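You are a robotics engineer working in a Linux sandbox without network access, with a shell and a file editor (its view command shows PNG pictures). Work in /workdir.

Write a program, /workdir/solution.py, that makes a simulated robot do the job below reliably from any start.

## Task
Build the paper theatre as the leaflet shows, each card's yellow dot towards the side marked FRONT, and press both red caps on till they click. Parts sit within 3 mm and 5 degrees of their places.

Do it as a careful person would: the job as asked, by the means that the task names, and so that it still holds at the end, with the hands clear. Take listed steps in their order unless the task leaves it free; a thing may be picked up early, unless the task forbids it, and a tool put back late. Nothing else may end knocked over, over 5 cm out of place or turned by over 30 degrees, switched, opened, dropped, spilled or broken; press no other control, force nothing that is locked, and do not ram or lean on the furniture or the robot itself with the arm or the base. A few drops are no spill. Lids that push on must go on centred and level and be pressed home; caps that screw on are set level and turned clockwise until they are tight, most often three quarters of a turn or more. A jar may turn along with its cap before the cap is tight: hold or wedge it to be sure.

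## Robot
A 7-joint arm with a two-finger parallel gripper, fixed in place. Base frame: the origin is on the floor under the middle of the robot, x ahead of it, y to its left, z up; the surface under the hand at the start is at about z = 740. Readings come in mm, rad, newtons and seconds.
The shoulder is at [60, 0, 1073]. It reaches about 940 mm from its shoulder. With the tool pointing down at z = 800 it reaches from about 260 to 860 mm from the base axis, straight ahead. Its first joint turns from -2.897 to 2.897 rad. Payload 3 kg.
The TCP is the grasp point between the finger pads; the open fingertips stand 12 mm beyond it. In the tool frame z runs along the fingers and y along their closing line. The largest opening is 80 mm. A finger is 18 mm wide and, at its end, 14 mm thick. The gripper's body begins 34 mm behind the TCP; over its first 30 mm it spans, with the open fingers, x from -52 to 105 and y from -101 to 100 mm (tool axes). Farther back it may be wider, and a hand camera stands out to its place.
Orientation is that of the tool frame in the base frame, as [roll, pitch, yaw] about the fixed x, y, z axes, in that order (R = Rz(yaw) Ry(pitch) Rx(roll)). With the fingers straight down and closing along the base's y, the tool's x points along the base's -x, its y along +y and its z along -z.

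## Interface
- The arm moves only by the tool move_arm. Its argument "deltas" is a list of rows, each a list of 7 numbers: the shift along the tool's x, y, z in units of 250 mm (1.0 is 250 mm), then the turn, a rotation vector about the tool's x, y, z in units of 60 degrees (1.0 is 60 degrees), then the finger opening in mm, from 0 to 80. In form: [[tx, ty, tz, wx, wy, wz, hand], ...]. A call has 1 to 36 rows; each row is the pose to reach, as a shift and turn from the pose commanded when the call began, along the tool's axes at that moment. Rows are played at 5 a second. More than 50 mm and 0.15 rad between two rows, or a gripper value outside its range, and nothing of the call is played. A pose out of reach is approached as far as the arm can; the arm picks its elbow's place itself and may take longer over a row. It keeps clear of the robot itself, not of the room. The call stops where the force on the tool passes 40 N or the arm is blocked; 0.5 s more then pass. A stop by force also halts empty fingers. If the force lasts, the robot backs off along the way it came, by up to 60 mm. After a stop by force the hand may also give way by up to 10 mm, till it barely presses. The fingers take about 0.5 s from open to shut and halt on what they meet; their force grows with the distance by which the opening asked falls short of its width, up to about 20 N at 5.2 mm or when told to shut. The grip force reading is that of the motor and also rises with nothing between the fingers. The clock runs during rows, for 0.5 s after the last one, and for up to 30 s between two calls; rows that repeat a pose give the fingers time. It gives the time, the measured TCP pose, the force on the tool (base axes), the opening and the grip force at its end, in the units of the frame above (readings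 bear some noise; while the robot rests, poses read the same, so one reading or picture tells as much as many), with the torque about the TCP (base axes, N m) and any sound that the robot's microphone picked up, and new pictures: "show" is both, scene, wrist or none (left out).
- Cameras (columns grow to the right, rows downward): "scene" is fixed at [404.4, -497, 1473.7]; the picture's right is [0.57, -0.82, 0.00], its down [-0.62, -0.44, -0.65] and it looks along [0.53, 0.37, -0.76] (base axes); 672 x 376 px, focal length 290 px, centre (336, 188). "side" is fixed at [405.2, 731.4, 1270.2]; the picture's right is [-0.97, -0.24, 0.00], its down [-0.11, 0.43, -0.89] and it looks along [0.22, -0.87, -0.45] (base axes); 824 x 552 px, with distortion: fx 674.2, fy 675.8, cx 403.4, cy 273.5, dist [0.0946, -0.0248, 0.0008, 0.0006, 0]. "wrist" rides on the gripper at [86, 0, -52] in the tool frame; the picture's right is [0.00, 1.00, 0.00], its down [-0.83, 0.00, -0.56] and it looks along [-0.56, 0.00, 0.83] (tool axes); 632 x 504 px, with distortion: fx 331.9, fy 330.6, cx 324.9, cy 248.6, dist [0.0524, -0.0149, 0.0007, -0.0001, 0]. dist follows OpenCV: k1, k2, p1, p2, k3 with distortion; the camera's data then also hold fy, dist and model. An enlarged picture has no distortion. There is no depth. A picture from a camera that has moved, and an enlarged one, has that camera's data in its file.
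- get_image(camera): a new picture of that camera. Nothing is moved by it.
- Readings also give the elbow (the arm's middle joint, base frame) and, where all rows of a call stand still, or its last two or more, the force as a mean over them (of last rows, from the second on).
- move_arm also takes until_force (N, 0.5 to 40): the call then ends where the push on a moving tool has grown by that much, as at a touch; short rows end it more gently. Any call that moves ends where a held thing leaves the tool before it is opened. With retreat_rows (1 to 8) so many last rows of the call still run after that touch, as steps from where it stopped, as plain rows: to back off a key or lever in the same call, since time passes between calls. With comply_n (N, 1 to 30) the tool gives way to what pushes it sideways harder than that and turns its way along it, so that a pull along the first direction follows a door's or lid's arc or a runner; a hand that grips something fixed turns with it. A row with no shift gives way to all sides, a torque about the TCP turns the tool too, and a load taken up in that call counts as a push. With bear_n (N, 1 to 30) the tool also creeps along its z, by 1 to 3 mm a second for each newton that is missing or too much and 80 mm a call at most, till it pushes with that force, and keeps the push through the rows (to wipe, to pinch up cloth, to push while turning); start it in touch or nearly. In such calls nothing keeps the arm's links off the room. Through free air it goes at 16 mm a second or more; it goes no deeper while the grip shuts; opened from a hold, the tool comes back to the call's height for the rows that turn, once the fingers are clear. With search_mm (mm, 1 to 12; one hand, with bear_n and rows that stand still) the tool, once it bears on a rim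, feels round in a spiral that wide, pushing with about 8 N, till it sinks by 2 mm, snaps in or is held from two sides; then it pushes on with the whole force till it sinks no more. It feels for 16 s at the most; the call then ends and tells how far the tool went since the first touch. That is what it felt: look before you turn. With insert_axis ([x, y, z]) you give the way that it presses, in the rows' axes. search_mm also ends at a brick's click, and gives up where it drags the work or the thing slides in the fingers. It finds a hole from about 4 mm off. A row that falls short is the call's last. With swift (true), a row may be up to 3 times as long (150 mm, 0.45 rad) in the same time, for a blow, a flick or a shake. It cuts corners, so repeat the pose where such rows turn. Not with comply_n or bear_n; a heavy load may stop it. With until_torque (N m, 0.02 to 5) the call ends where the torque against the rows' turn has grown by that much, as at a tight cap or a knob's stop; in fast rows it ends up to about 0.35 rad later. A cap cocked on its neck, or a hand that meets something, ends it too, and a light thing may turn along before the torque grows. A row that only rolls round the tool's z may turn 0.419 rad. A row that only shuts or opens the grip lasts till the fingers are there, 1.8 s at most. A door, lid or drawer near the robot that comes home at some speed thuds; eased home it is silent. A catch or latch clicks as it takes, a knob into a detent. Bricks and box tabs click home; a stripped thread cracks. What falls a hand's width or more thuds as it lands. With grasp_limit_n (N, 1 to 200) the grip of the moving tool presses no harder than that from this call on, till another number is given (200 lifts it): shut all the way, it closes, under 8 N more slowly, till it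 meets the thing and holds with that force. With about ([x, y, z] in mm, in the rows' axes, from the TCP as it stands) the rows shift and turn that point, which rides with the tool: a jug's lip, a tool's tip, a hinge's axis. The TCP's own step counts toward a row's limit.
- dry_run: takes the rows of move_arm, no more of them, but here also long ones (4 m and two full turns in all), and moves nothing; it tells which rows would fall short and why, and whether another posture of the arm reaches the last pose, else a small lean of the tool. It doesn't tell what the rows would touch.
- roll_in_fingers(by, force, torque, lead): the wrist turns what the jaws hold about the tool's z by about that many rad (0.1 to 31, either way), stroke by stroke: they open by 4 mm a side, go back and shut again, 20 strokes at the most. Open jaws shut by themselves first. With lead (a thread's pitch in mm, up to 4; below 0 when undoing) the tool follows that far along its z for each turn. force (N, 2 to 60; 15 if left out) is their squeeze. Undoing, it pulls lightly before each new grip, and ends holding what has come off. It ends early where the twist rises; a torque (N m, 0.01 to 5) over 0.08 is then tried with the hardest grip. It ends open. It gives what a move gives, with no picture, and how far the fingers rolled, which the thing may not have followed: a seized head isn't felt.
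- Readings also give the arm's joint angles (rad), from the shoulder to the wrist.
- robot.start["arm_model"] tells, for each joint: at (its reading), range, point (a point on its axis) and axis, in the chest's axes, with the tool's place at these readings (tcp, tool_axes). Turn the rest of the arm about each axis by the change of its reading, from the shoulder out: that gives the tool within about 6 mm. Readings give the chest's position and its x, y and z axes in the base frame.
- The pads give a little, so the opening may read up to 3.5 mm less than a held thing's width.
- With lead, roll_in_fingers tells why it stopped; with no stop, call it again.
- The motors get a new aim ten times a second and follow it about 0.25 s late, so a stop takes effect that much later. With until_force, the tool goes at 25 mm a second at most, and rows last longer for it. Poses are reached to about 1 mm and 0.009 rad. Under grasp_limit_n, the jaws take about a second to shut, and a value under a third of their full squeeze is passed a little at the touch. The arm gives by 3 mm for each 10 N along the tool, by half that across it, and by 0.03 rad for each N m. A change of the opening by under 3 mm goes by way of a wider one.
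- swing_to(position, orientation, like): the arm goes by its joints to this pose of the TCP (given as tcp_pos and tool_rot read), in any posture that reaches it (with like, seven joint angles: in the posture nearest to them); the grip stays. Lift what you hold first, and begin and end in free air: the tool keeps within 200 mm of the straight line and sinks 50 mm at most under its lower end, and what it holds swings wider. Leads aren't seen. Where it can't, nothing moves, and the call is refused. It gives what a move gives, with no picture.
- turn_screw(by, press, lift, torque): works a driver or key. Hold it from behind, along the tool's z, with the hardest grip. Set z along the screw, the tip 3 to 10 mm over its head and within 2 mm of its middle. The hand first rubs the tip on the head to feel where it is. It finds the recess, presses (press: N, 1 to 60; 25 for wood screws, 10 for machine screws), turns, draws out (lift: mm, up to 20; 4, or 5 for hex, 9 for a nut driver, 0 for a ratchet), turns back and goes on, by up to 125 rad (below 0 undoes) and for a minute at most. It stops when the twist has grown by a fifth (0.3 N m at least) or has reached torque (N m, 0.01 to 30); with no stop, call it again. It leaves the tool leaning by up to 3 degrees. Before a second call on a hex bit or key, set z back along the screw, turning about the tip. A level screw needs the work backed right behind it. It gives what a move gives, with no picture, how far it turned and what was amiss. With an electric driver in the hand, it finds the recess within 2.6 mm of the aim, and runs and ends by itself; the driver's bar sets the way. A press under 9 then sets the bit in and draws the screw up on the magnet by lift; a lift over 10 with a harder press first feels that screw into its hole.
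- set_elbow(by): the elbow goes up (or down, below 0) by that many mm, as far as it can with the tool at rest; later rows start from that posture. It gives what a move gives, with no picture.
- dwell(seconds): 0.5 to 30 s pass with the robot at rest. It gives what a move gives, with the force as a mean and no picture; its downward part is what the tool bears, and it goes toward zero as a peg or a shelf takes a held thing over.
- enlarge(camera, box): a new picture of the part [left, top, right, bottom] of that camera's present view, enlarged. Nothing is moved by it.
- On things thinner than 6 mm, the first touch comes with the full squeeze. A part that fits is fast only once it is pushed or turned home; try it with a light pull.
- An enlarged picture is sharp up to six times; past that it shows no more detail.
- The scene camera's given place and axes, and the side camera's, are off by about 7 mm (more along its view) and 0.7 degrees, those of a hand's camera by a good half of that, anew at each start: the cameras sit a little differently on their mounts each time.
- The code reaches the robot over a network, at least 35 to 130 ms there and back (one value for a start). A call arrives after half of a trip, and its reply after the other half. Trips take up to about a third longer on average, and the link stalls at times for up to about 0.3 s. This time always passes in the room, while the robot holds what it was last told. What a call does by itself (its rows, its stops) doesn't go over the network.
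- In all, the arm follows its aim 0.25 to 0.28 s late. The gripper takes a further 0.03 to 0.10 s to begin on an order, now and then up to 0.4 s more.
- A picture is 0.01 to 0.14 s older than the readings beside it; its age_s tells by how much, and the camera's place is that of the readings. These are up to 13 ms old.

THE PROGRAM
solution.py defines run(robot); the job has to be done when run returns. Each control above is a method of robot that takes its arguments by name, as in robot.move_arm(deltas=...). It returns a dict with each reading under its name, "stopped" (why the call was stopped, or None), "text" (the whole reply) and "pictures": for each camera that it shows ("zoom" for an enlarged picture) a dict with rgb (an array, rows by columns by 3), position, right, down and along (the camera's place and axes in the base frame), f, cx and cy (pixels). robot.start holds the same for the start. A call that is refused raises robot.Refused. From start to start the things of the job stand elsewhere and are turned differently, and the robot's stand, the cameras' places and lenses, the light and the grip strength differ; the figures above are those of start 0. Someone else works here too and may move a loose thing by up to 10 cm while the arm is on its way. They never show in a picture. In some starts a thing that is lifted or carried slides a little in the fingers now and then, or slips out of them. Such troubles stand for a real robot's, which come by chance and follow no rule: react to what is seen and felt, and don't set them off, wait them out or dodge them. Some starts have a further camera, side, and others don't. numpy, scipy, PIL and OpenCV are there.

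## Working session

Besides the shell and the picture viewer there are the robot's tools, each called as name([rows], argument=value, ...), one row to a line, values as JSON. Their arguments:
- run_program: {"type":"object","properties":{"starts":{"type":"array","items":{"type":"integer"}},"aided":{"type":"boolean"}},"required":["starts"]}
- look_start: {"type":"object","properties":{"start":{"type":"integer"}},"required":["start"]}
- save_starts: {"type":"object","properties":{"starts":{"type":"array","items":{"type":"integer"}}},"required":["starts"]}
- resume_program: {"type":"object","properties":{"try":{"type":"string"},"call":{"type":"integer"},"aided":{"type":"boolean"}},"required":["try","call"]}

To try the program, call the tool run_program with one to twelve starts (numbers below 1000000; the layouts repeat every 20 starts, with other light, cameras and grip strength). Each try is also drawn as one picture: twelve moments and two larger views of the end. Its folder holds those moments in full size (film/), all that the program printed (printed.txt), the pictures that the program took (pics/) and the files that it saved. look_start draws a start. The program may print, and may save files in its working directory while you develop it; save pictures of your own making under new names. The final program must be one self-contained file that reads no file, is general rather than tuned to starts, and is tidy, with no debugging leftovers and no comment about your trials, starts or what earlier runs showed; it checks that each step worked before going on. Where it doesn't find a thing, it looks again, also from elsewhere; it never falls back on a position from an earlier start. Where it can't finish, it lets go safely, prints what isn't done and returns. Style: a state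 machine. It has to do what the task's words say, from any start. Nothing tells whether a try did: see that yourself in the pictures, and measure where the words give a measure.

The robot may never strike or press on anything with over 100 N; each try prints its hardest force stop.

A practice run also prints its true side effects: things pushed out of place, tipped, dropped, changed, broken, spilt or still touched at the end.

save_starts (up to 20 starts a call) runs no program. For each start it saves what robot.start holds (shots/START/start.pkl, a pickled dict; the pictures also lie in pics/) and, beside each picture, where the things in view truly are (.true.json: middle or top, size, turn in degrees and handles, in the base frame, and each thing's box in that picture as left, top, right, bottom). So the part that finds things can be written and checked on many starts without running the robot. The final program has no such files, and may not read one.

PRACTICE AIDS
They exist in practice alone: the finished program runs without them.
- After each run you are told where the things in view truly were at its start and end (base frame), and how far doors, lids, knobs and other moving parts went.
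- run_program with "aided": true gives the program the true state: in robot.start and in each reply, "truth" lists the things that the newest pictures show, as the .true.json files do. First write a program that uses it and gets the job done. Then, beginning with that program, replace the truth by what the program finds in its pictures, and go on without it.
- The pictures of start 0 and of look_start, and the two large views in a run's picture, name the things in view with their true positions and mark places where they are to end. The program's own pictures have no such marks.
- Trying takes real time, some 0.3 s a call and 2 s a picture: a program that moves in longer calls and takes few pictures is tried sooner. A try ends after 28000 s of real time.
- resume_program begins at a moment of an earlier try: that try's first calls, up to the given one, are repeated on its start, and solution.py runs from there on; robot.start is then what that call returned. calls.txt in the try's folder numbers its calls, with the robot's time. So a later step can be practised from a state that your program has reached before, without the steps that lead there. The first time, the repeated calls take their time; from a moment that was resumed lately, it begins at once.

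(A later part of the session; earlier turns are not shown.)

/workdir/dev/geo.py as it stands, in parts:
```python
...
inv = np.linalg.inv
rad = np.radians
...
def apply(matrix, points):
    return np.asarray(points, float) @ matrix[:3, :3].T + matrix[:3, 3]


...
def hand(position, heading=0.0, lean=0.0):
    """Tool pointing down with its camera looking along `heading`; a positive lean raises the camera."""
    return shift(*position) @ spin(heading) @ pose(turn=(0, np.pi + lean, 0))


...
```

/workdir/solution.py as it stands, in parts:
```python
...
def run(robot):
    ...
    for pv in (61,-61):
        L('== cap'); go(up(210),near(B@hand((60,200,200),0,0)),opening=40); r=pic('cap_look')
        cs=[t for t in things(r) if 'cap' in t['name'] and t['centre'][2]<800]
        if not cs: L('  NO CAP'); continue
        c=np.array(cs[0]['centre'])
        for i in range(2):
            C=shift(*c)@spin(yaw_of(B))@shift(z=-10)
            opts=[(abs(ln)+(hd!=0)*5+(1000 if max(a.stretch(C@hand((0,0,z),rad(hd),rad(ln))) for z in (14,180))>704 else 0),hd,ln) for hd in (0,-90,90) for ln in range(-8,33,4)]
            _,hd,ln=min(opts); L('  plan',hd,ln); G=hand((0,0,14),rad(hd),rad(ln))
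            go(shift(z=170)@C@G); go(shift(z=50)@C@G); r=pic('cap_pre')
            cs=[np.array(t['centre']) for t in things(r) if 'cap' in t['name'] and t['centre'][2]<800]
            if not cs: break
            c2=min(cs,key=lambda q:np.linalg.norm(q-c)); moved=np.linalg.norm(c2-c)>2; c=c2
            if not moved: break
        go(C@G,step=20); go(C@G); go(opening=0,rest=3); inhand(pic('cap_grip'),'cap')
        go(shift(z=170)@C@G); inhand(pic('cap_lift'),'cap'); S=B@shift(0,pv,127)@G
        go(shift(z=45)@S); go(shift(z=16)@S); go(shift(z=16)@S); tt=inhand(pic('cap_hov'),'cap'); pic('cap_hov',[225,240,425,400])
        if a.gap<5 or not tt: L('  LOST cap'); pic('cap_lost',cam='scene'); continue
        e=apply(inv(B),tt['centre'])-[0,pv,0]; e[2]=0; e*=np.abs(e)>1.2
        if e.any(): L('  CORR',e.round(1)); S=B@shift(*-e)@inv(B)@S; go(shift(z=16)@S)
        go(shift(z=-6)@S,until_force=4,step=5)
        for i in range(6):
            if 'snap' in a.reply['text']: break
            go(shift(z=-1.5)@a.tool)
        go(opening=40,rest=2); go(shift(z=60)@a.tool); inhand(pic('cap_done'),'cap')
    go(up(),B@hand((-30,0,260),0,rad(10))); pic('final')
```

run_program(starts=[1,2,4], aided=true)

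```text
start 1: the program ran to its end; ended at 261 s after 231 calls; force stops 0; side effects: none; picture: runs/014_start1/film.png
truly, at the start (base frame, mm): window card middle [636.0, 220.0, 801.0], turned -90.0 degrees; fence card middle [553.0, 85.0, 801.0], turned -90.0 degrees; fir tree card middle [553.0, -245.0, 801.0], turned -90.0 degrees; cottage card middle [638.0, -245.0, 801.0], turned -90.0 degrees; snow hill card middle [553.0, 220.0, 801.0], turned -90.0 degrees; mountain card middle [638.0, 85.0, 801.0], turned -90.0 degrees; cloud card middle [553.0, -380.0, 801.0], turned -90.0 degrees; night sky card middle [638.0, -380.0, 801.0], turned -90.0 degrees; theatre roof middle [730.0, -280.0, 761.0], turned -90.0 degrees; pin cap middle [718.0, 155.0, 759.0], turned 90.0 degrees; pin cap middle [735.0, 78.0, 759.0], turned 72.0 degrees
truly, at the end (base frame, mm): window card middle [582.0, -80.0, 815.0], turned -90.0 degrees; fence card middle [595.0, -80.0, 815.0], turned -90.0 degrees; fir tree card middle [608.0, -80.0, 815.0], turned -90.0 degrees; cottage card middle [621.0, -80.0, 815.0], turned -90.0 degrees; snow hill card middle [634.0, -80.0, 815.0], turned -90.0 degrees; mountain card middle [647.0, -80.0, 815.0], turned -90.0 degrees; cloud card middle [660.0, -80.0, 815.0], turned -90.0 degrees; night sky card middle [673.0, -80.0, 815.0], turned -90.0 degrees; theatre roof middle [628.0, -80.0, 881.0], turned -90.0 degrees; pin cap middle [628.0, -19.0, 886.0], turned 89.0 degrees; pin cap middle [628.0, -141.0, 887.0], turned 72.0 degrees; theatre case middle [628.0, -80.0, 817.0], turned -90.0 degrees; paper theatre board middle [658.0, -80.0, 751.0], turned -90.0 degrees; paper theatre leaflet middle [925.0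, -119.0, 873.0], turned -87.0 degrees

start 2: the program ran to its end; ended at 283 s after 237 calls; force stops 0; side effects: none; picture: runs/014_start2/film.png
truly, at the start (base frame, mm): window card middle [365.0, 605.0, 801.0], turned -45.0 degrees; fence card middle [402.0, 451.0, 801.0], turned -45.0 degrees; fir tree card middle [635.0, 218.0, 801.0], turned -45.0 degrees; cottage card middle [695.0, 278.0, 801.0], turned -45.0 degrees; snow hill card middle [306.0, 547.0, 801.0], turned -45.0 degrees; mountain card middle [462.0, 511.0, 801.0], turned -45.0 degrees; cloud card middle [730.0, 122.0, 801.0], turned -45.0 degrees; night sky card middle [791.0, 182.0, 801.0], turned -45.0 degrees; theatre roof middle [785.0, 318.0, 761.0], turned -45.0 degrees; pin cap middle [469.0, 617.0, 759.0], turned 135.0 degrees; pin cap middle [504.0, 572.0, 759.0], turned -64.0 degrees
truly, at the end (base frame, mm): window card middle [538.0, 358.0, 815.0], turned -45.0 degrees; fence card middle [547.0, 367.0, 815.0], turned -45.0 degrees; fir tree card middle [556.0, 376.0, 815.0], turned -45.0 degrees; cottage card middle [566.0, 386.0, 815.0], turned -45.0 degrees; snow hill card middle [575.0, 394.0, 815.0], turned -45.0 degrees; mountain card middle [584.0, 404.0, 815.0], turned -45.0 degrees; cloud card middle [593.0, 413.0, 815.0], turned -45.0 degrees; night sky card middle [603.0, 422.0, 815.0], turned -45.0 degrees; theatre roof middle [571.0, 390.0, 881.0], turned -45.0 degrees; pin cap middle [528.0, 433.0, 887.0], turned 135.0 degrees; pin cap middle [646.0, 315.0, 759.0], turned -67.0 degrees; theatre case middle [570.0, 390.0, 817.0], turned -45.0 degrees; paper theatre board middle [591.0, 410.0, 751.0], turned -45.0 degrees; paper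 theatre leaflet middle [809.0, 566.0, 873.0], turned -49.0 degrees

start 4: the program ran to its end; ended at 255 s after 230 calls; force stops 1, the hardest at 40 N; side effects: none; picture: runs/014_start4/film.png
truly, at the start (base frame, mm): window card middle [636.0, 170.0, 801.0], turned -90.0 degrees; fence card middle [553.0, 35.0, 801.0], turned -90.0 degrees; fir tree card middle [553.0, -295.0, 801.0], turned -90.0 degrees; cottage card middle [638.0, -295.0, 801.0], turned -90.0 degrees; snow hill card middle [553.0, 170.0, 801.0], turned -90.0 degrees; mountain card middle [638.0, 35.0, 801.0], turned -90.0 degrees; cloud card middle [553.0, -430.0, 801.0], turned -90.0 degrees; night sky card middle [638.0, -430.0, 801.0], turned -90.0 degrees; theatre roof middle [714.0, -412.0, 761.0], turned 93.0 degrees; pin cap middle [718.0, 105.0, 759.0], turned 90.0 degrees; pin cap middle [718.0, 40.0, 759.0], turned 90.0 degrees; theatre case middle [628.0, -130.0, 817.0], turned -90.0 degrees
truly, at the end (base frame, mm): window card middle [583.0, -131.0, 815.0], turned -90.0 degrees; fence card middle [595.0, -131.0, 815.0], turned -90.0 degrees; fir tree card middle [608.0, -131.0, 815.0], turned -90.0 degrees; cottage card middle [622.0, -131.0, 815.0], turned -90.0 degrees; snow hill card middle [635.0, -131.0, 815.0], turned -90.0 degrees; mountain card middle [647.0, -131.0, 815.0], turned -90.0 degrees; cloud card middle [661.0, -131.0, 815.0], turned -90.0 degrees; night sky card middle [674.0, -131.0, 815.0], turned -90.0 degrees; theatre roof middle [628.0, -131.0, 881.0], turned 90.0 degrees; pin cap middle [628.0, -70.0, 886.0], turned 91.0 degrees; pin cap middle [628.0, -191.0, 886.0], turned 74.0 degrees; theatre case middle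 [628.0, -130.0, 817.0], turned -90.0 degrees; paper theatre board middle [658.0, -130.0, 751.0], turned -90.0 degrees; paper theatre leaflet middle [900.0, -119.0, 873.0], turned -90.0 degrees
```

```bash
cd /workdir && for s in 1 2 4; do echo "#### $s"; grep -E "MOVED|LOST|CORR|CAP|NO " runs/014_start$s/log.txt; done; sed -n '/== roof/,$p' runs/014_start2/log.txt | cut -c1-190; ls runs/014_start2/pics | head -20; ls -la runs/014_start2
```

```text
#### 1
  CAP at [ 90. 235.  10.] 0
  CAP at [107. 158.  10.] 0
  CAP at [ 89. 235. 179.] 0
  CAP at [  1.  61. 154.] 0
  CAP at [  0.  61. 137.] 0
  CAP at [108. 158. 182.] 0
  CAP at [  2. -61. 155.] 0
  CORR [2. 0. 0.]
  CAP at [  0. -61. 138.] 0
#### 2
  CAP at [ 89.8 235.   10. ] 0
  CAP at [ 82.7 178.4  10. ] 0
  CORR [-0.  -3.3 -5. ]
  CORR [-0.  0. -3.]
  CAP at [ 91.9 232.9 180. ] 0
  CAP at [  1.4  60.3 154. ] 0
  CORR [ 1.4 -0.   0. ]
  CAP at [  0.7  61.1 138. ] 0
  CAP at [ 80.6 179.1  12. ] 2
  MOVED case [ 0.7  0.2 68. ] -> [ 0.7  3.1 68. ] -45.0 0
  CAP at [ 79.9 178.4 183. ] 2
  CAP at [ -2.2 -60.6 155. ] 2
  CORR [-2.2  0.   0. ]
  CAP at [   1.4 -103.7   10. ] 0
#### 4
  CAP at [ 90. 235.  10.] 0
  CAP at [ 90. 170.  10.] 0
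  CORR [-0.  2. -3.]
  CORR [-0. -2. -0.]
  CAP at [ 90. 235. 180.] 0
  CAP at [  1.  61. 153.] 0
  CAP at [  0.  61. 137.] 0
  CAP at [ 89. 167. 183.] 0
  CAP at [  0. -62. 155.] 0
  CAP at [  0. -61. 137.] 0
== roof
go [  62.4 -201.2  218.6] err [ 2.4 -1.2 -1.4] gap 70.0 F [-0.4, -0.4, -0.2] t 213.8  
  plan 0 -4
go [ 102.2 -199.4  181.1] err [0.4 0.4 1.1] gap 70.0 F [-0.7, -0.2, 0.2] t 215.1  
go [ 103.2 -199.3   81.4] err [1.4 0.6 1.4] gap 70.0 F [-0.1, -0.8, 0.9] t 216.3  
go [  99.7 -198.6   18.8] err [-2.1  1.3 -1.2] gap 70.4 F [0.1, 0.1, 1.9] t 218.0  
go [ 101.2 -200.1   18.9] err [-0.6 -0.3 -1.1] gap 70.3 F [0.0, -0.8, 0.4] t 218.9  
go [ 101.4 -199.9   19.2] err [0. 0. 0.] gap 47.5 F [-0.2, 0.7, -0.3] t 220.3  
  INHAND roof [-1.3  0.   7.3] at [ 103.2 -199.9   12. ] yaw -0.0 tilt 0 [749.0, 773.0]
go [ 100.6 -201.1  178.9] err [-1.1 -1.3 -1.1] gap 47.5 F [0.5, 1.8, -0.2] t 222.1  
  INHAND roof [-0.7 -0.2  7. ] at [ 101.8 -201.3  172. ] yaw -0.0 tilt 0 [909.0, 934.0]
go [  2.6   0.5 178.5] err [ 2.6  0.5 -1.5] gap 47.5 F [0.4, -0.1, -0.6] t 224.2  
go [ -0.5  -0.5 161.5] err [-0.5 -0.5 -0.5] gap 47.5 F [1.0, -0.4, -0.2] t 225.1  
go [ -0.7   0.  162.7] err [-0.7  0.   0.7] gap 47.5 F [0.3, -0.2, 0.2] t 225.9  
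  INHAND roof [-0.9  0.2  6.8] at [  0.7   0.2 156. ] yaw -0.0 tilt 0 [892.0, 917.0]
go [-7.000e-01 -1.000e-01  1.391e+02] err [-0.7 -0.1  4.1] gap 47.5 F [-1.7, -0.3, 0.5] t 228.2 stopped in row 6: the force on the tool changed by as much as was asked; the commanded pos 
go [ -0.2  -1.  139.1] err [0. 0. 0.] gap 69.6 F [-0.7, 0.0, 0.1] t 229.4  
go [ -0.8  -0.3 208.5] err [-0.6  0.8 -0.6] gap 69.6 F [-0.2, -0.2, -0.4] t 230.4  
  INHAND roof [ 3.7  0.5 76.4] at [  0.7   0.2 132. ] yaw -0.0 tilt 0 [869.0, 893.0]
== cap
go [ 61.2 199.4 201.2] err [ 1.2 -0.6  1.2] gap 39.4 F [0.1, -0.2, -1.0] t 232.6  
  plan 0 0
go [ 89.8 235.4 183.6] err [ 0.   0.4 -0.4] gap 39.4 F [-0.4, 1.1, 0.7] t 233.8  
go [ 88.8 237.7  64. ] err [-1.   2.7  0. ] gap 39.4 F [0.0, -0.2, 0.1] t 235.2  
go [ 89.8 234.4  13. ] err [ 0.1 -0.6 -1. ] gap 39.4 F [-0.5, 0.6, -0.1] t 236.5  
go [ 89.2 235.   13.7] err [-0.6 -0.  -0.3] gap 39.4 F [-0.2, 0.5, -0.6] t 237.4  
go [ 89.2 235.   13.6] err [0. 0. 0.] gap 17.2 F [0.2, 0.8, -1.1] t 239.0  
  INHAND cap [-0.6 -0.   2.6] at [ 89.8 235.   11. ] yaw 180.0 tilt 0 [750.0, 770.0]
go [ 91.5 233.  182.9] err [ 1.8 -2.1 -1.1] gap 17.2 F [-0.3, -0.3, 0.4] t 241.6  
  CAP at [ 91.9 232.9 180. ] 0
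  INHAND cap [-0.4 -0.1  2.9] at [ 91.9 232.9 180. ] yaw 180.0 tilt 0 [919.0, 940.0]
go [ -1.7  62.9 187.1] err [-1.7  1.9  1.1] gap 17.2 F [-0.8, -0.2, 0.4] t 243.3  
go [ -0.5  60.9 157.3] err [-0.5 -0.1  0.3] gap 17.2 F [-1.0, 0.2, 0.5] t 244.2  
go [  0.4  61.  157.1] err [ 0.4 -0.   0.1] gap 17.2 F [0.9, 0.3, 0.1] t 245.0  
  CAP at [  1.4  60.3 154. ] 0
  INHAND cap [-0.9 -0.6  3.1] at [  1.4  60.3 154. ] yaw 180.0 tilt 0 [893.0, 914.0]
  CORR [ 1.4 -0.   0. ]
go [ -0.8  61.2 157.3] err [0.6 0.2 0.3] gap 17.2 F [-0.3, 0.7, 0.5] t 246.2  
go [  0.   61.7 148.3] err [ 1.4  0.7 13.3] gap 17.2 F [-1.0, -0.6, 0.2] t 247.6 stopped in row 4: the force on the tool changed by as much as was asked; the commanded pos 
go [1.000e-01 6.120e+01 1.469e+02] err [ 0.1 -0.5  0.1] gap 17.2 F [-2.4, -0.2, 0.0] t 248.4  
go [  0.   61.4 145.7] err [-0.1  0.2  0.3] gap 17.2 F [-1.5, -0.2, 0.9] t 249.3  
go [  0.   61.3 144.4] err [ 0.  -0.1  0.2] gap 17.2 F [-0.9, -0.4, -0.7] t 250.1  
go [1.000e-01 6.120e+01 1.434e+02] err [ 0.1 -0.1  0.5] gap 17.2 F [-2.7, 0.5, -0.1] t 250.9  
go [  0.3  61.4 141. ] err [ 0.2  0.2 -0.9] gap 17.2 F [-3.0, -0.6, 0.9] t 251.8  
go [  0.   61.4 140.3] err [-0.3  0.   0.8] gap 17.2 F [-4.4, -0.5, 2.0] t 252.6  
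go [-1.000e-01  6.140e+01  1.404e+02] err [0. 0. 0.] gap 40.4 F [0.3, 0.1, 0.1] t 254.3  ['heard: snap']
go [  0.4  61.8 200.5] err [0.5 0.4 0.1] gap 40.4 F [-0.2, -0.2, -0.1] t 255.3  
  CAP at [  0.7  61.1 138. ] 0
  INHAND cap [-0.2 -0.7 62.5] at [  0.7  61.1 138. ] yaw 180.0 tilt 0 [876.0, 897.0]
== cap
go [ 59.8 196.7 199.8] err [-0.2 -3.3 -0.2] gap 40.4 F [0.0, 0.0, -0.1] t 257.9  
  plan 0 0
go [ 84.5 180.2 184. ] err [1.8 1.8 0. ] gap 40.4 F [-0.1, 0.9, 0.0] t 259.6  
go [ 78.2 178.4  62.8] err [-4.5 -0.1 -1.2] gap 40.4 F [0.6, -0.1, -0.7] t 261.8  
go [ 83.5 178.9  14.6] err [0.8 0.4 0.6] gap 40.4 F [0.1, -0.4, 0.5] t 263.2  
go [ 83.6 178.4  13.3] err [ 0.9 -0.1 -0.7] gap 40.4 F [-0.3, -0.1, 0.7] t 264.0  
go [ 83.3 178.3  13.7] err [0. 0. 0.] gap 17.1 F [1.1, -0.9, 0.0] t 265.5  
  CAP at [ 80.6 179.1  12. ] 2
  MOVED case [ 0.7  0.2 68. ] -> [ 0.7  3.1 68. ] -45.0 0
  INHAND cap [2.7 0.8 1.7] at [ 80.6 179.1  12. ] yaw -10.0 tilt 2 [750.0, 771.0]
go [ 82.8 178.2 184.3] err [ 0.1 -0.3  0.3] gap 17.1 F [0.5, -0.1, -0.8] t 267.2  
  CAP at [ 79.9 178.4 183. ] 2
  INHAND cap [3.  0.3 1.3] at [ 79.9 178.4 183. ] yaw -10.0 tilt 2 [921.0, 943.0]
go [ -0.4 -59.8 188.5] err [-0.4  1.2  2.5] gap 17.1 F [0.2, 0.7, 0.2] t 269.4  
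go [  0.5 -61.6 156.6] err [ 0.5 -0.6 -0.4] gap 17.1 F [1.1, 0.4, 0.4] t 270.4  
go [  0.  -60.5 156.7] err [ 0.   0.5 -0.3] gap 17.1 F [-0.3, 0.1, 0.0] t 271.2  
  CAP at [ -2.2 -60.6 155. ] 2
  INHAND cap [ 2.2 -0.1  1.7] at [ -2.2 -60.6 155. ] yaw -10.0 tilt 2 [893.0, 915.0]
  CORR [-2.2  0.   0. ]
go [  2.4 -61.3 156.8] err [ 0.2 -0.3 -0.2] gap 17.0 F [1.0, 0.1, 0.5] t 272.4  
go [  2.4 -61.2 148.9] err [ 0.3 -0.2 13.9] gap 17.0 F [-0.8, -0.2, 1.2] t 273.7 stopped in row 4: the force on the tool changed by as much as was asked; the commanded pos 
go [  3.1 -61.2 148.8] err [0.7 0.  1.4] gap 17.0 F [-0.3, -1.0, 4.3] t 274.6  
go [  2.8 -60.7 148.8] err [-0.4  0.5  1.5] gap 17.1 F [-0.8, -0.5, 5.6] t 275.4  
go [  2.6 -60.6 148.7] err [-0.1  0.1  1.4] gap 17.0 F [0.9, 0.6, 6.8] t 276.2  
go [  2.8 -60.8 148.6] err [ 0.1 -0.3  1.4] gap 17.0 F [-0.7, -0.4, 10.7] t 277.1  
go [  3.  -60.9 148.6] err [ 0.2 -0.1  1.5] gap 17.0 F [-1.4, 0.0, 13.6] t 277.9  
go [  3.4 -61.1 148.4] err [ 0.4 -0.1  1.3] gap 17.0 F [-0.6, -0.9, 16.1] t 278.8  
go [  3.3 -61.1 147.9] err [0. 0. 0.] gap 40.1 F [-0.6, -0.5, 0.3] t 280.5  
go [  2.4 -61.2 198.4] err [-0.8 -0.1 -9.5] gap 40.1 F [0.8, 0.1, -0.2] t 281.5  ['heard: thud']
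  CAP at [   1.4 -103.7   10. ] 0
  INHAND cap [  0.8 124.   61.2] at [  1.4  63.2 138. ] yaw 180.0 tilt 0 [876.0, 897.0]
go [-30.   -0.3 259.5] err [-0.  -0.3 -0.5] gap 40.1 F [-0.7, 0.1, -0.7] t 283.2  
000_scene.json
000_scene.png
000_side.json
000_side.png
000_wrist.json
000_wrist.png
002_wrist.json
002_wrist.png
005_wrist.json
005_wrist.png
009_wrist.json
009_wrist.png
011_wrist.json
011_wrist.png
013_zoom.json
013_zoom.png
015_wrist.json
015_wrist.png
016_zoom.json
016_zoom.png
total 9488
drwxr-xr-x  4 agent agent    4096 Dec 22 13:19 .
drwxr-xr-x 19 agent agent    4096 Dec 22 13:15 ..
-rw-r--r--  1 agent agent    4850 Jan  1  1970 calls.txt
drwxr-xr-x  2 agent agent    4096 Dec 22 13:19 film
-rw-r--r--  1 agent agent 1280950 Jan  1  1970 film.png
-rw-r--r--  1 agent agent   18926 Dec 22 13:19 log.txt
drwxr-xr-x  2 agent agent    4096 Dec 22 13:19 pics
-rw-r--r--  1 agent agent       0 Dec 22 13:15 printed.txt
-rw-r--r--  1 agent agent    7906 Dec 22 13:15 solution.py
-rw-r--r--  1 agent agent 8374627 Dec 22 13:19 views.pkl
```

```bash
cd /workdir && cat > dev/tl.py <<'E'
import sys,pickle,numpy as np
sys.path.insert(0,'dev'); from geo import *
for m in pickle.load(open(sys.argv[1]+'/views.pkl','rb')):
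    if len(sys.argv)>2 and not any(k in m['tag'] for k in sys.argv[2].split(',')): continue
    print(m['tag'],apply(inv(m['B']),m['tool'][:3,3]).round(1),'|',' '.join(f"{t['name'].split()[-1]}{apply(inv(m['B']),t['centre']).round(1).tolist()}" for t in m['truth'] if t['name'].split()[-1] in('case','board','cap','roof')))
E
python dev/tl.py runs/014_start2 roof,cap,final; grep -E "INHAND|CORR|==" runs/014_start2/log.txt | head -60 | cut -c1-150
```

```text
roof_look [  62.4 -201.2  218.6] | roof[101.8, -199.9, 12.0] cap[89.8, 235.0, 10.0] cap[82.7, 178.4, 10.0] case[-0.0, 1.0, 68.0] board[30.4, 0.2, 2.0]
roof_pre [ 103.2 -199.3   81.4] | roof[101.8, -199.9, 12.0] cap[89.8, 235.0, 10.0] cap[82.7, 178.4, 10.0] case[-0.0, 1.0, 68.0] board[30.4, 0.2, 2.0]
roof_grip [ 101.4 -199.9   19.2] | roof[103.2, -199.9, 12.0] cap[89.8, 235.0, 10.0] cap[82.7, 178.4, 10.0] board[30.4, 0.2, 2.0] case[-0.0, 1.0, 68.0]
roof_lift [ 100.6 -201.1  178.9] | roof[101.8, -201.3, 172.0] cap[89.8, 235.0, 10.0] cap[82.7, 178.4, 10.0] case[-0.0, 1.0, 68.0] board[30.4, 0.2, 2.0]
roof_hov [ -0.7   0.  162.7] | roof[0.7, 0.2, 156.0] cap[89.8, 235.0, 10.0] cap[82.7, 178.4, 10.0] case[-0.0, 1.0, 68.0] board[30.4, 0.2, 2.0]
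roof_done [ -0.8  -0.3 208.5] | roof[0.7, 0.2, 132.0] cap[89.8, 235.0, 10.0] cap[82.7, 178.4, 10.0] case[-0.0, 1.0, 68.0] board[30.4, 0.2, 2.0]
cap_look [ 61.2 199.4 201.2] | roof[0.7, 0.2, 132.0] cap[89.8, 235.0, 10.0] cap[82.7, 178.4, 10.0] case[-0.0, 1.0, 68.0] board[30.4, 0.2, 2.0]
cap_pre [ 88.8 237.7  64. ] | roof[0.7, 0.2, 132.0] cap[89.8, 235.0, 10.0] cap[82.7, 178.4, 10.0] case[-0.0, 1.0, 68.0] board[30.4, 0.2, 2.0]
cap_grip [ 89.2 235.   13.6] | roof[0.7, 0.2, 132.0] cap[89.8, 235.0, 11.0] cap[82.7, 178.4, 10.0] board[30.4, 0.2, 2.0] case[-0.0, 1.0, 68.0]
cap_lift [ 91.5 233.  182.9] | roof[0.7, 0.2, 132.0] cap[91.9, 232.9, 180.0] cap[82.7, 178.4, 10.0] case[-0.0, 1.0, 68.0] board[30.4, 0.2, 2.0]
cap_hov [  0.4  61.  157.1] | roof[0.7, 0.2, 132.0] cap[1.4, 60.3, 154.0] cap[82.7, 178.4, 10.0] case[-0.0, 1.0, 68.0] board[30.4, 0.2, 2.0]
cap_hov [  0.4  61.  157.1] | roof[0.7, 0.2, 132.0] cap[1.4, 60.3, 154.0] cap[82.7, 178.4, 10.0] case[-0.0, 1.0, 68.0] board[30.4, 0.2, 2.0]
cap_done [  0.4  61.8 200.5] | roof[0.7, 0.2, 132.0] cap[0.7, 61.1, 138.0] cap[82.7, 178.4, 10.0] case[0.7, 0.2, 68.0] board[30.4, 0.2, 2.0]
cap_look [ 59.8 196.7 199.8] | roof[0.7, 0.2, 132.0] cap[0.7, 61.1, 138.0] cap[82.7, 178.4, 10.0] case[0.7, 0.2, 68.0] board[30.4, 0.2, 2.0]
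cap_pre [ 78.2 178.4  62.8] | roof[0.7, 0.2, 132.0] cap[0.7, 61.1, 138.0] cap[82.7, 178.4, 10.0] case[0.7, 0.2, 68.0] board[30.4, 0.2, 2.0]
cap_grip [ 83.3 178.3  13.7] | roof[1.4, 2.4, 132.0] cap[1.4, 63.2, 138.0] cap[80.6, 179.1, 12.0] board[30.4, 1.7, 2.0] case[0.7, 3.1, 68.0]
cap_lift [ 82.8 178.2 184.3] | roof[1.4, 2.4, 132.0] cap[1.4, 63.2, 138.0] cap[79.9, 178.4, 183.0] case[0.7, 3.1, 68.0] board[29.7, 2.4, 2.0]
cap_hov [  0.  -60.5 156.7] | roof[1.4, 2.4, 132.0] cap[1.4, 63.2, 138.0] cap[-2.2, -60.6, 155.0] case[0.7, 3.1, 68.0] board[29.7, 2.4, 2.0]
cap_hov [  0.  -60.5 156.7] | roof[1.4, 2.4, 132.0] cap[1.4, 63.2, 138.0] cap[-2.2, -60.6, 155.0] case[0.7, 3.1, 68.0] board[29.7, 2.4, 2.0]
cap_done [  2.4 -61.2 198.4] | roof[1.4, 2.4, 132.0] cap[1.4, 63.2, 138.0] cap[1.4, -103.7, 10.0] case[0.7, 3.1, 68.0] board[29.7, 2.4, 2.0]
final [-30.   -0.3 259.5] | roof[1.4, 2.4, 132.0] cap[1.4, 63.2, 138.0] cap[1.4, -103.7, 10.0] case[0.7, 3.1, 68.0] board[29.7, 2.4, 2.0]
== night
  INHAND night [-27.1  -0.6  50.6] at [  10.6 -299.6   52. ] yaw -0.0 tilt 0 [749.0, 853.0]
  INHAND night [-27.1  -0.5  50.7] at [   9.9 -300.3  185. ] yaw -0.0 tilt 0 [882.0, 986.0]
  INHAND night [-24.3   0.5  54.3] at [ 45.2  -3.3 173. ] yaw -0.0 tilt 3 [867.0, 978.0]
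  CORR [-0.  -3.3 -5. ]
  INHAND night [-22.5   1.2 181.7] at [45.9  0.2 66. ] yaw -0.0 tilt 0 [763.0, 867.0]
== cloud
  INHAND cloud [-28.1  -0.5  50.1] at [ -75.7 -299.6   52. ] yaw -0.0 tilt 0 [749.0, 853.0]
  INHAND cloud [-27.    0.   50.2] at [ -75.7 -299.6  186. ] yaw -0.0 tilt 0 [883.0, 988.0]
  INHAND cloud [-25.3  -0.   53.4] at [ 32.5   1.  175. ] yaw -0.0 tilt 2 [870.0, 979.0]
  CORR [-0.  0. -3.]
  INHAND cloud [-26.9   0.9 103.6] at [32.5 -0.5 66. ] yaw -0.0 tilt 0 [763.0, 867.0]
== mountain
  INHAND mountain [-0.3  0.6 48.8] at [  9.9 165.   52. ] yaw -0.0 tilt 0 [749.0, 853.0]
  INHAND mountain [-0.2  0.1 49.2] at [  9.1 164.3 187. ] yaw -0.0 tilt 0 [884.0, 989.0]
  INHAND mountain [ 0.1  0.1 49. ] at [ 19.8   1.  180. ] yaw -0.0 tilt 0 [877.0, 981.0]
  INHAND mountain [ 2.3  1.6 98.2] at [19.8  1.  66. ] yaw -0.0 tilt 0 [763.0, 867.0]
== snow
  INHAND snow [-27.4  -0.2  50.8] at [-75.  300.8  52. ] yaw -0.0 tilt 0 [749.0, 853.0]
  INHAND snow [-28.    0.1  50.8] at [-75.7 300.1 186. ] yaw -0.0 tilt 0 [883.0, 987.0]
  INHAND snow [-26.3  -0.1  51.1] at [  7.   -0.5 176. ] yaw -0.0 tilt 0 [873.0, 977.0]
  INHAND snow [-27.1  -1.  102.2] at [ 7.  -0.5 66. ] yaw -0.0 tilt 0 [763.0, 867.0]
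== cottage
  INHAND cottage [25.8 -0.4 49.1] at [   9.9 -164.5   52. ] yaw -0.0 tilt 0 [749.0, 853.0]
  INHAND cottage [26.6  0.2 49. ] at [   9.1 -162.4  189. ] yaw -0.0 tilt 0 [885.0, 990.0]
  INHAND cottage [25.9  0.1 49.7] at [ -6.4   0.2 178. ] yaw -0.0 tilt 0 [875.0, 979.0]
  INHAND cottage [24.8  0.6 98.8] at [-5.7  1.  66. ] yaw -0.0 tilt 0 [763.0, 867.0]
== fir
  INHAND fir [-0.   0.3 49.6] at [ -75.  -164.5   52. ] yaw -0.0 tilt 0 [749.0, 853.0]
  INHAND fir [ 0.5 -0.2 49.6] at [ -75.  -163.1  189. ] yaw -0.0 tilt 0 [886.0, 990.0]
  INHAND fir [-0.3 -0.  49.7] at [-19.1   0.2 178. ] yaw -0.0 tilt 0 [875.0, 980.0]
  INHAND fir [ -0.3  -0.2 100.3] at [-20.6   1.7  66. ] yaw -0.0 tilt 0 [763.0, 867.0]
== fence
  INHAND fence [26.1  0.2 50. ] at [-75. 165.  52.] yaw -0.0 tilt 0 [749.0, 853.0]
  INHAND fence [26.1 -0.1 49.7] at [-73.6 165.  188. ] yaw -0.0 tilt 0 [884.0, 989.0]
  INHAND fence [26.4 -0.2 50.1] at [-33.3   0.2 178. ] yaw -0.0 tilt 0 [875.0, 979.0]
  INHAND fence [ 25.1  -0.8 100.3] at [-32.6   1.   66. ] yaw -0.0 tilt 0 [763.0, 867.0]
== window
  INHAND window [-26.1   0.9  50. ] at [  8.4 300.8  52. ] yaw -0.0 tilt 2 [749.0, 853.0]
  INHAND window [-26.3  -0.1  48.6] at [  5.6 300.8 187. ] yaw -0.0 tilt 0 [883.0, 988.0]
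  INHAND window [-26.6   0.7  50.1] at [-44.6   0.2 178. ] yaw -0.0 tilt 0 [875.0, 979.0]
  INHAND window [-26.5   0.3 100.9] at [-46.    1.7  66. ] yaw -0.0 tilt 0 [763.0, 867.0]
== roof
  INHAND roof [-1.3  0.   7.3] at [ 103.2 -199.9   12. ] yaw -0.0 tilt 0 [749.0, 773.0]
  INHAND roof [-0.7 -0.2  7. ] at [ 101.8 -201.3  172. ] yaw -0.0 tilt 0 [909.0, 934.0]
  INHAND roof [-0.9  0.2  6.8] at [  0.7   0.2 156. ] yaw -0.0 tilt 0 [892.0, 917.0]
  INHAND roof [ 3.7  0.5 76.4] at [  0.7   0.2 132. ] yaw -0.0 tilt 0 [869.0, 893.0]
== cap
  INHAND cap [-0.6 -0.   2.6] at [ 89.8 235.   11. ] yaw 180.0 tilt 0 [750.0, 770.0]
  INHAND cap [-0.4 -0.1  2.9] at [ 91.9 232.9 180. ] yaw 180.0 tilt 0 [919.0, 940.0]
  INHAND cap [-0.9 -0.6  3.1] at [  1.4  60.3 154. ] yaw 180.0 tilt 0 [893.0, 914.0]
  CORR [ 1.4 -0.   0. ]
  INHAND cap [-0.2 -0.7 62.5] at [  0.7  61.1 138. ] yaw 180.0 tilt 0 [876.0, 897.0]
== cap
  INHAND cap [2.7 0.8 1.7] at [ 80.6 179.1  12. ] yaw -10.0 tilt 2 [750.0, 771.0]
  INHAND cap [3.  0.3 1.3] at [ 79.9 178.4 183. ] yaw -10.0 tilt 2 [921.0, 943.0]
  INHAND cap [ 2.2 -0.1  1.7] at [ -2.2 -60.6 155. ] yaw -10.0 tilt 2 [893.0, 915.0]
  CORR [-2.2  0.   0. ]
  INHAND cap [  0.8 124.   61.2] at [  1.4  63.2 138. ] yaw 180.0 tilt 0 [876.0, 897.0]
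```

```bash
cd /workdir && python - <<'E'
s=open('solution.py').read()
s=s.replace("G=hand((0,0,14),rad(hd),rad(ln))","G=hand((0,0,16),rad(hd),rad(ln))")
s=s.replace("e=apply(inv(B),tt['centre'])-[0,pv,0];","e=apply(inv(B),tt['centre'])-[0,pv,0]-(apply(inv(B),known['case']['centre']) if 'case' in known else 0);")
s=s.replace("for i in range(6):","for i in range(10):")
open('solution.py','w').write(s)
E
```

```text
(no output)
```

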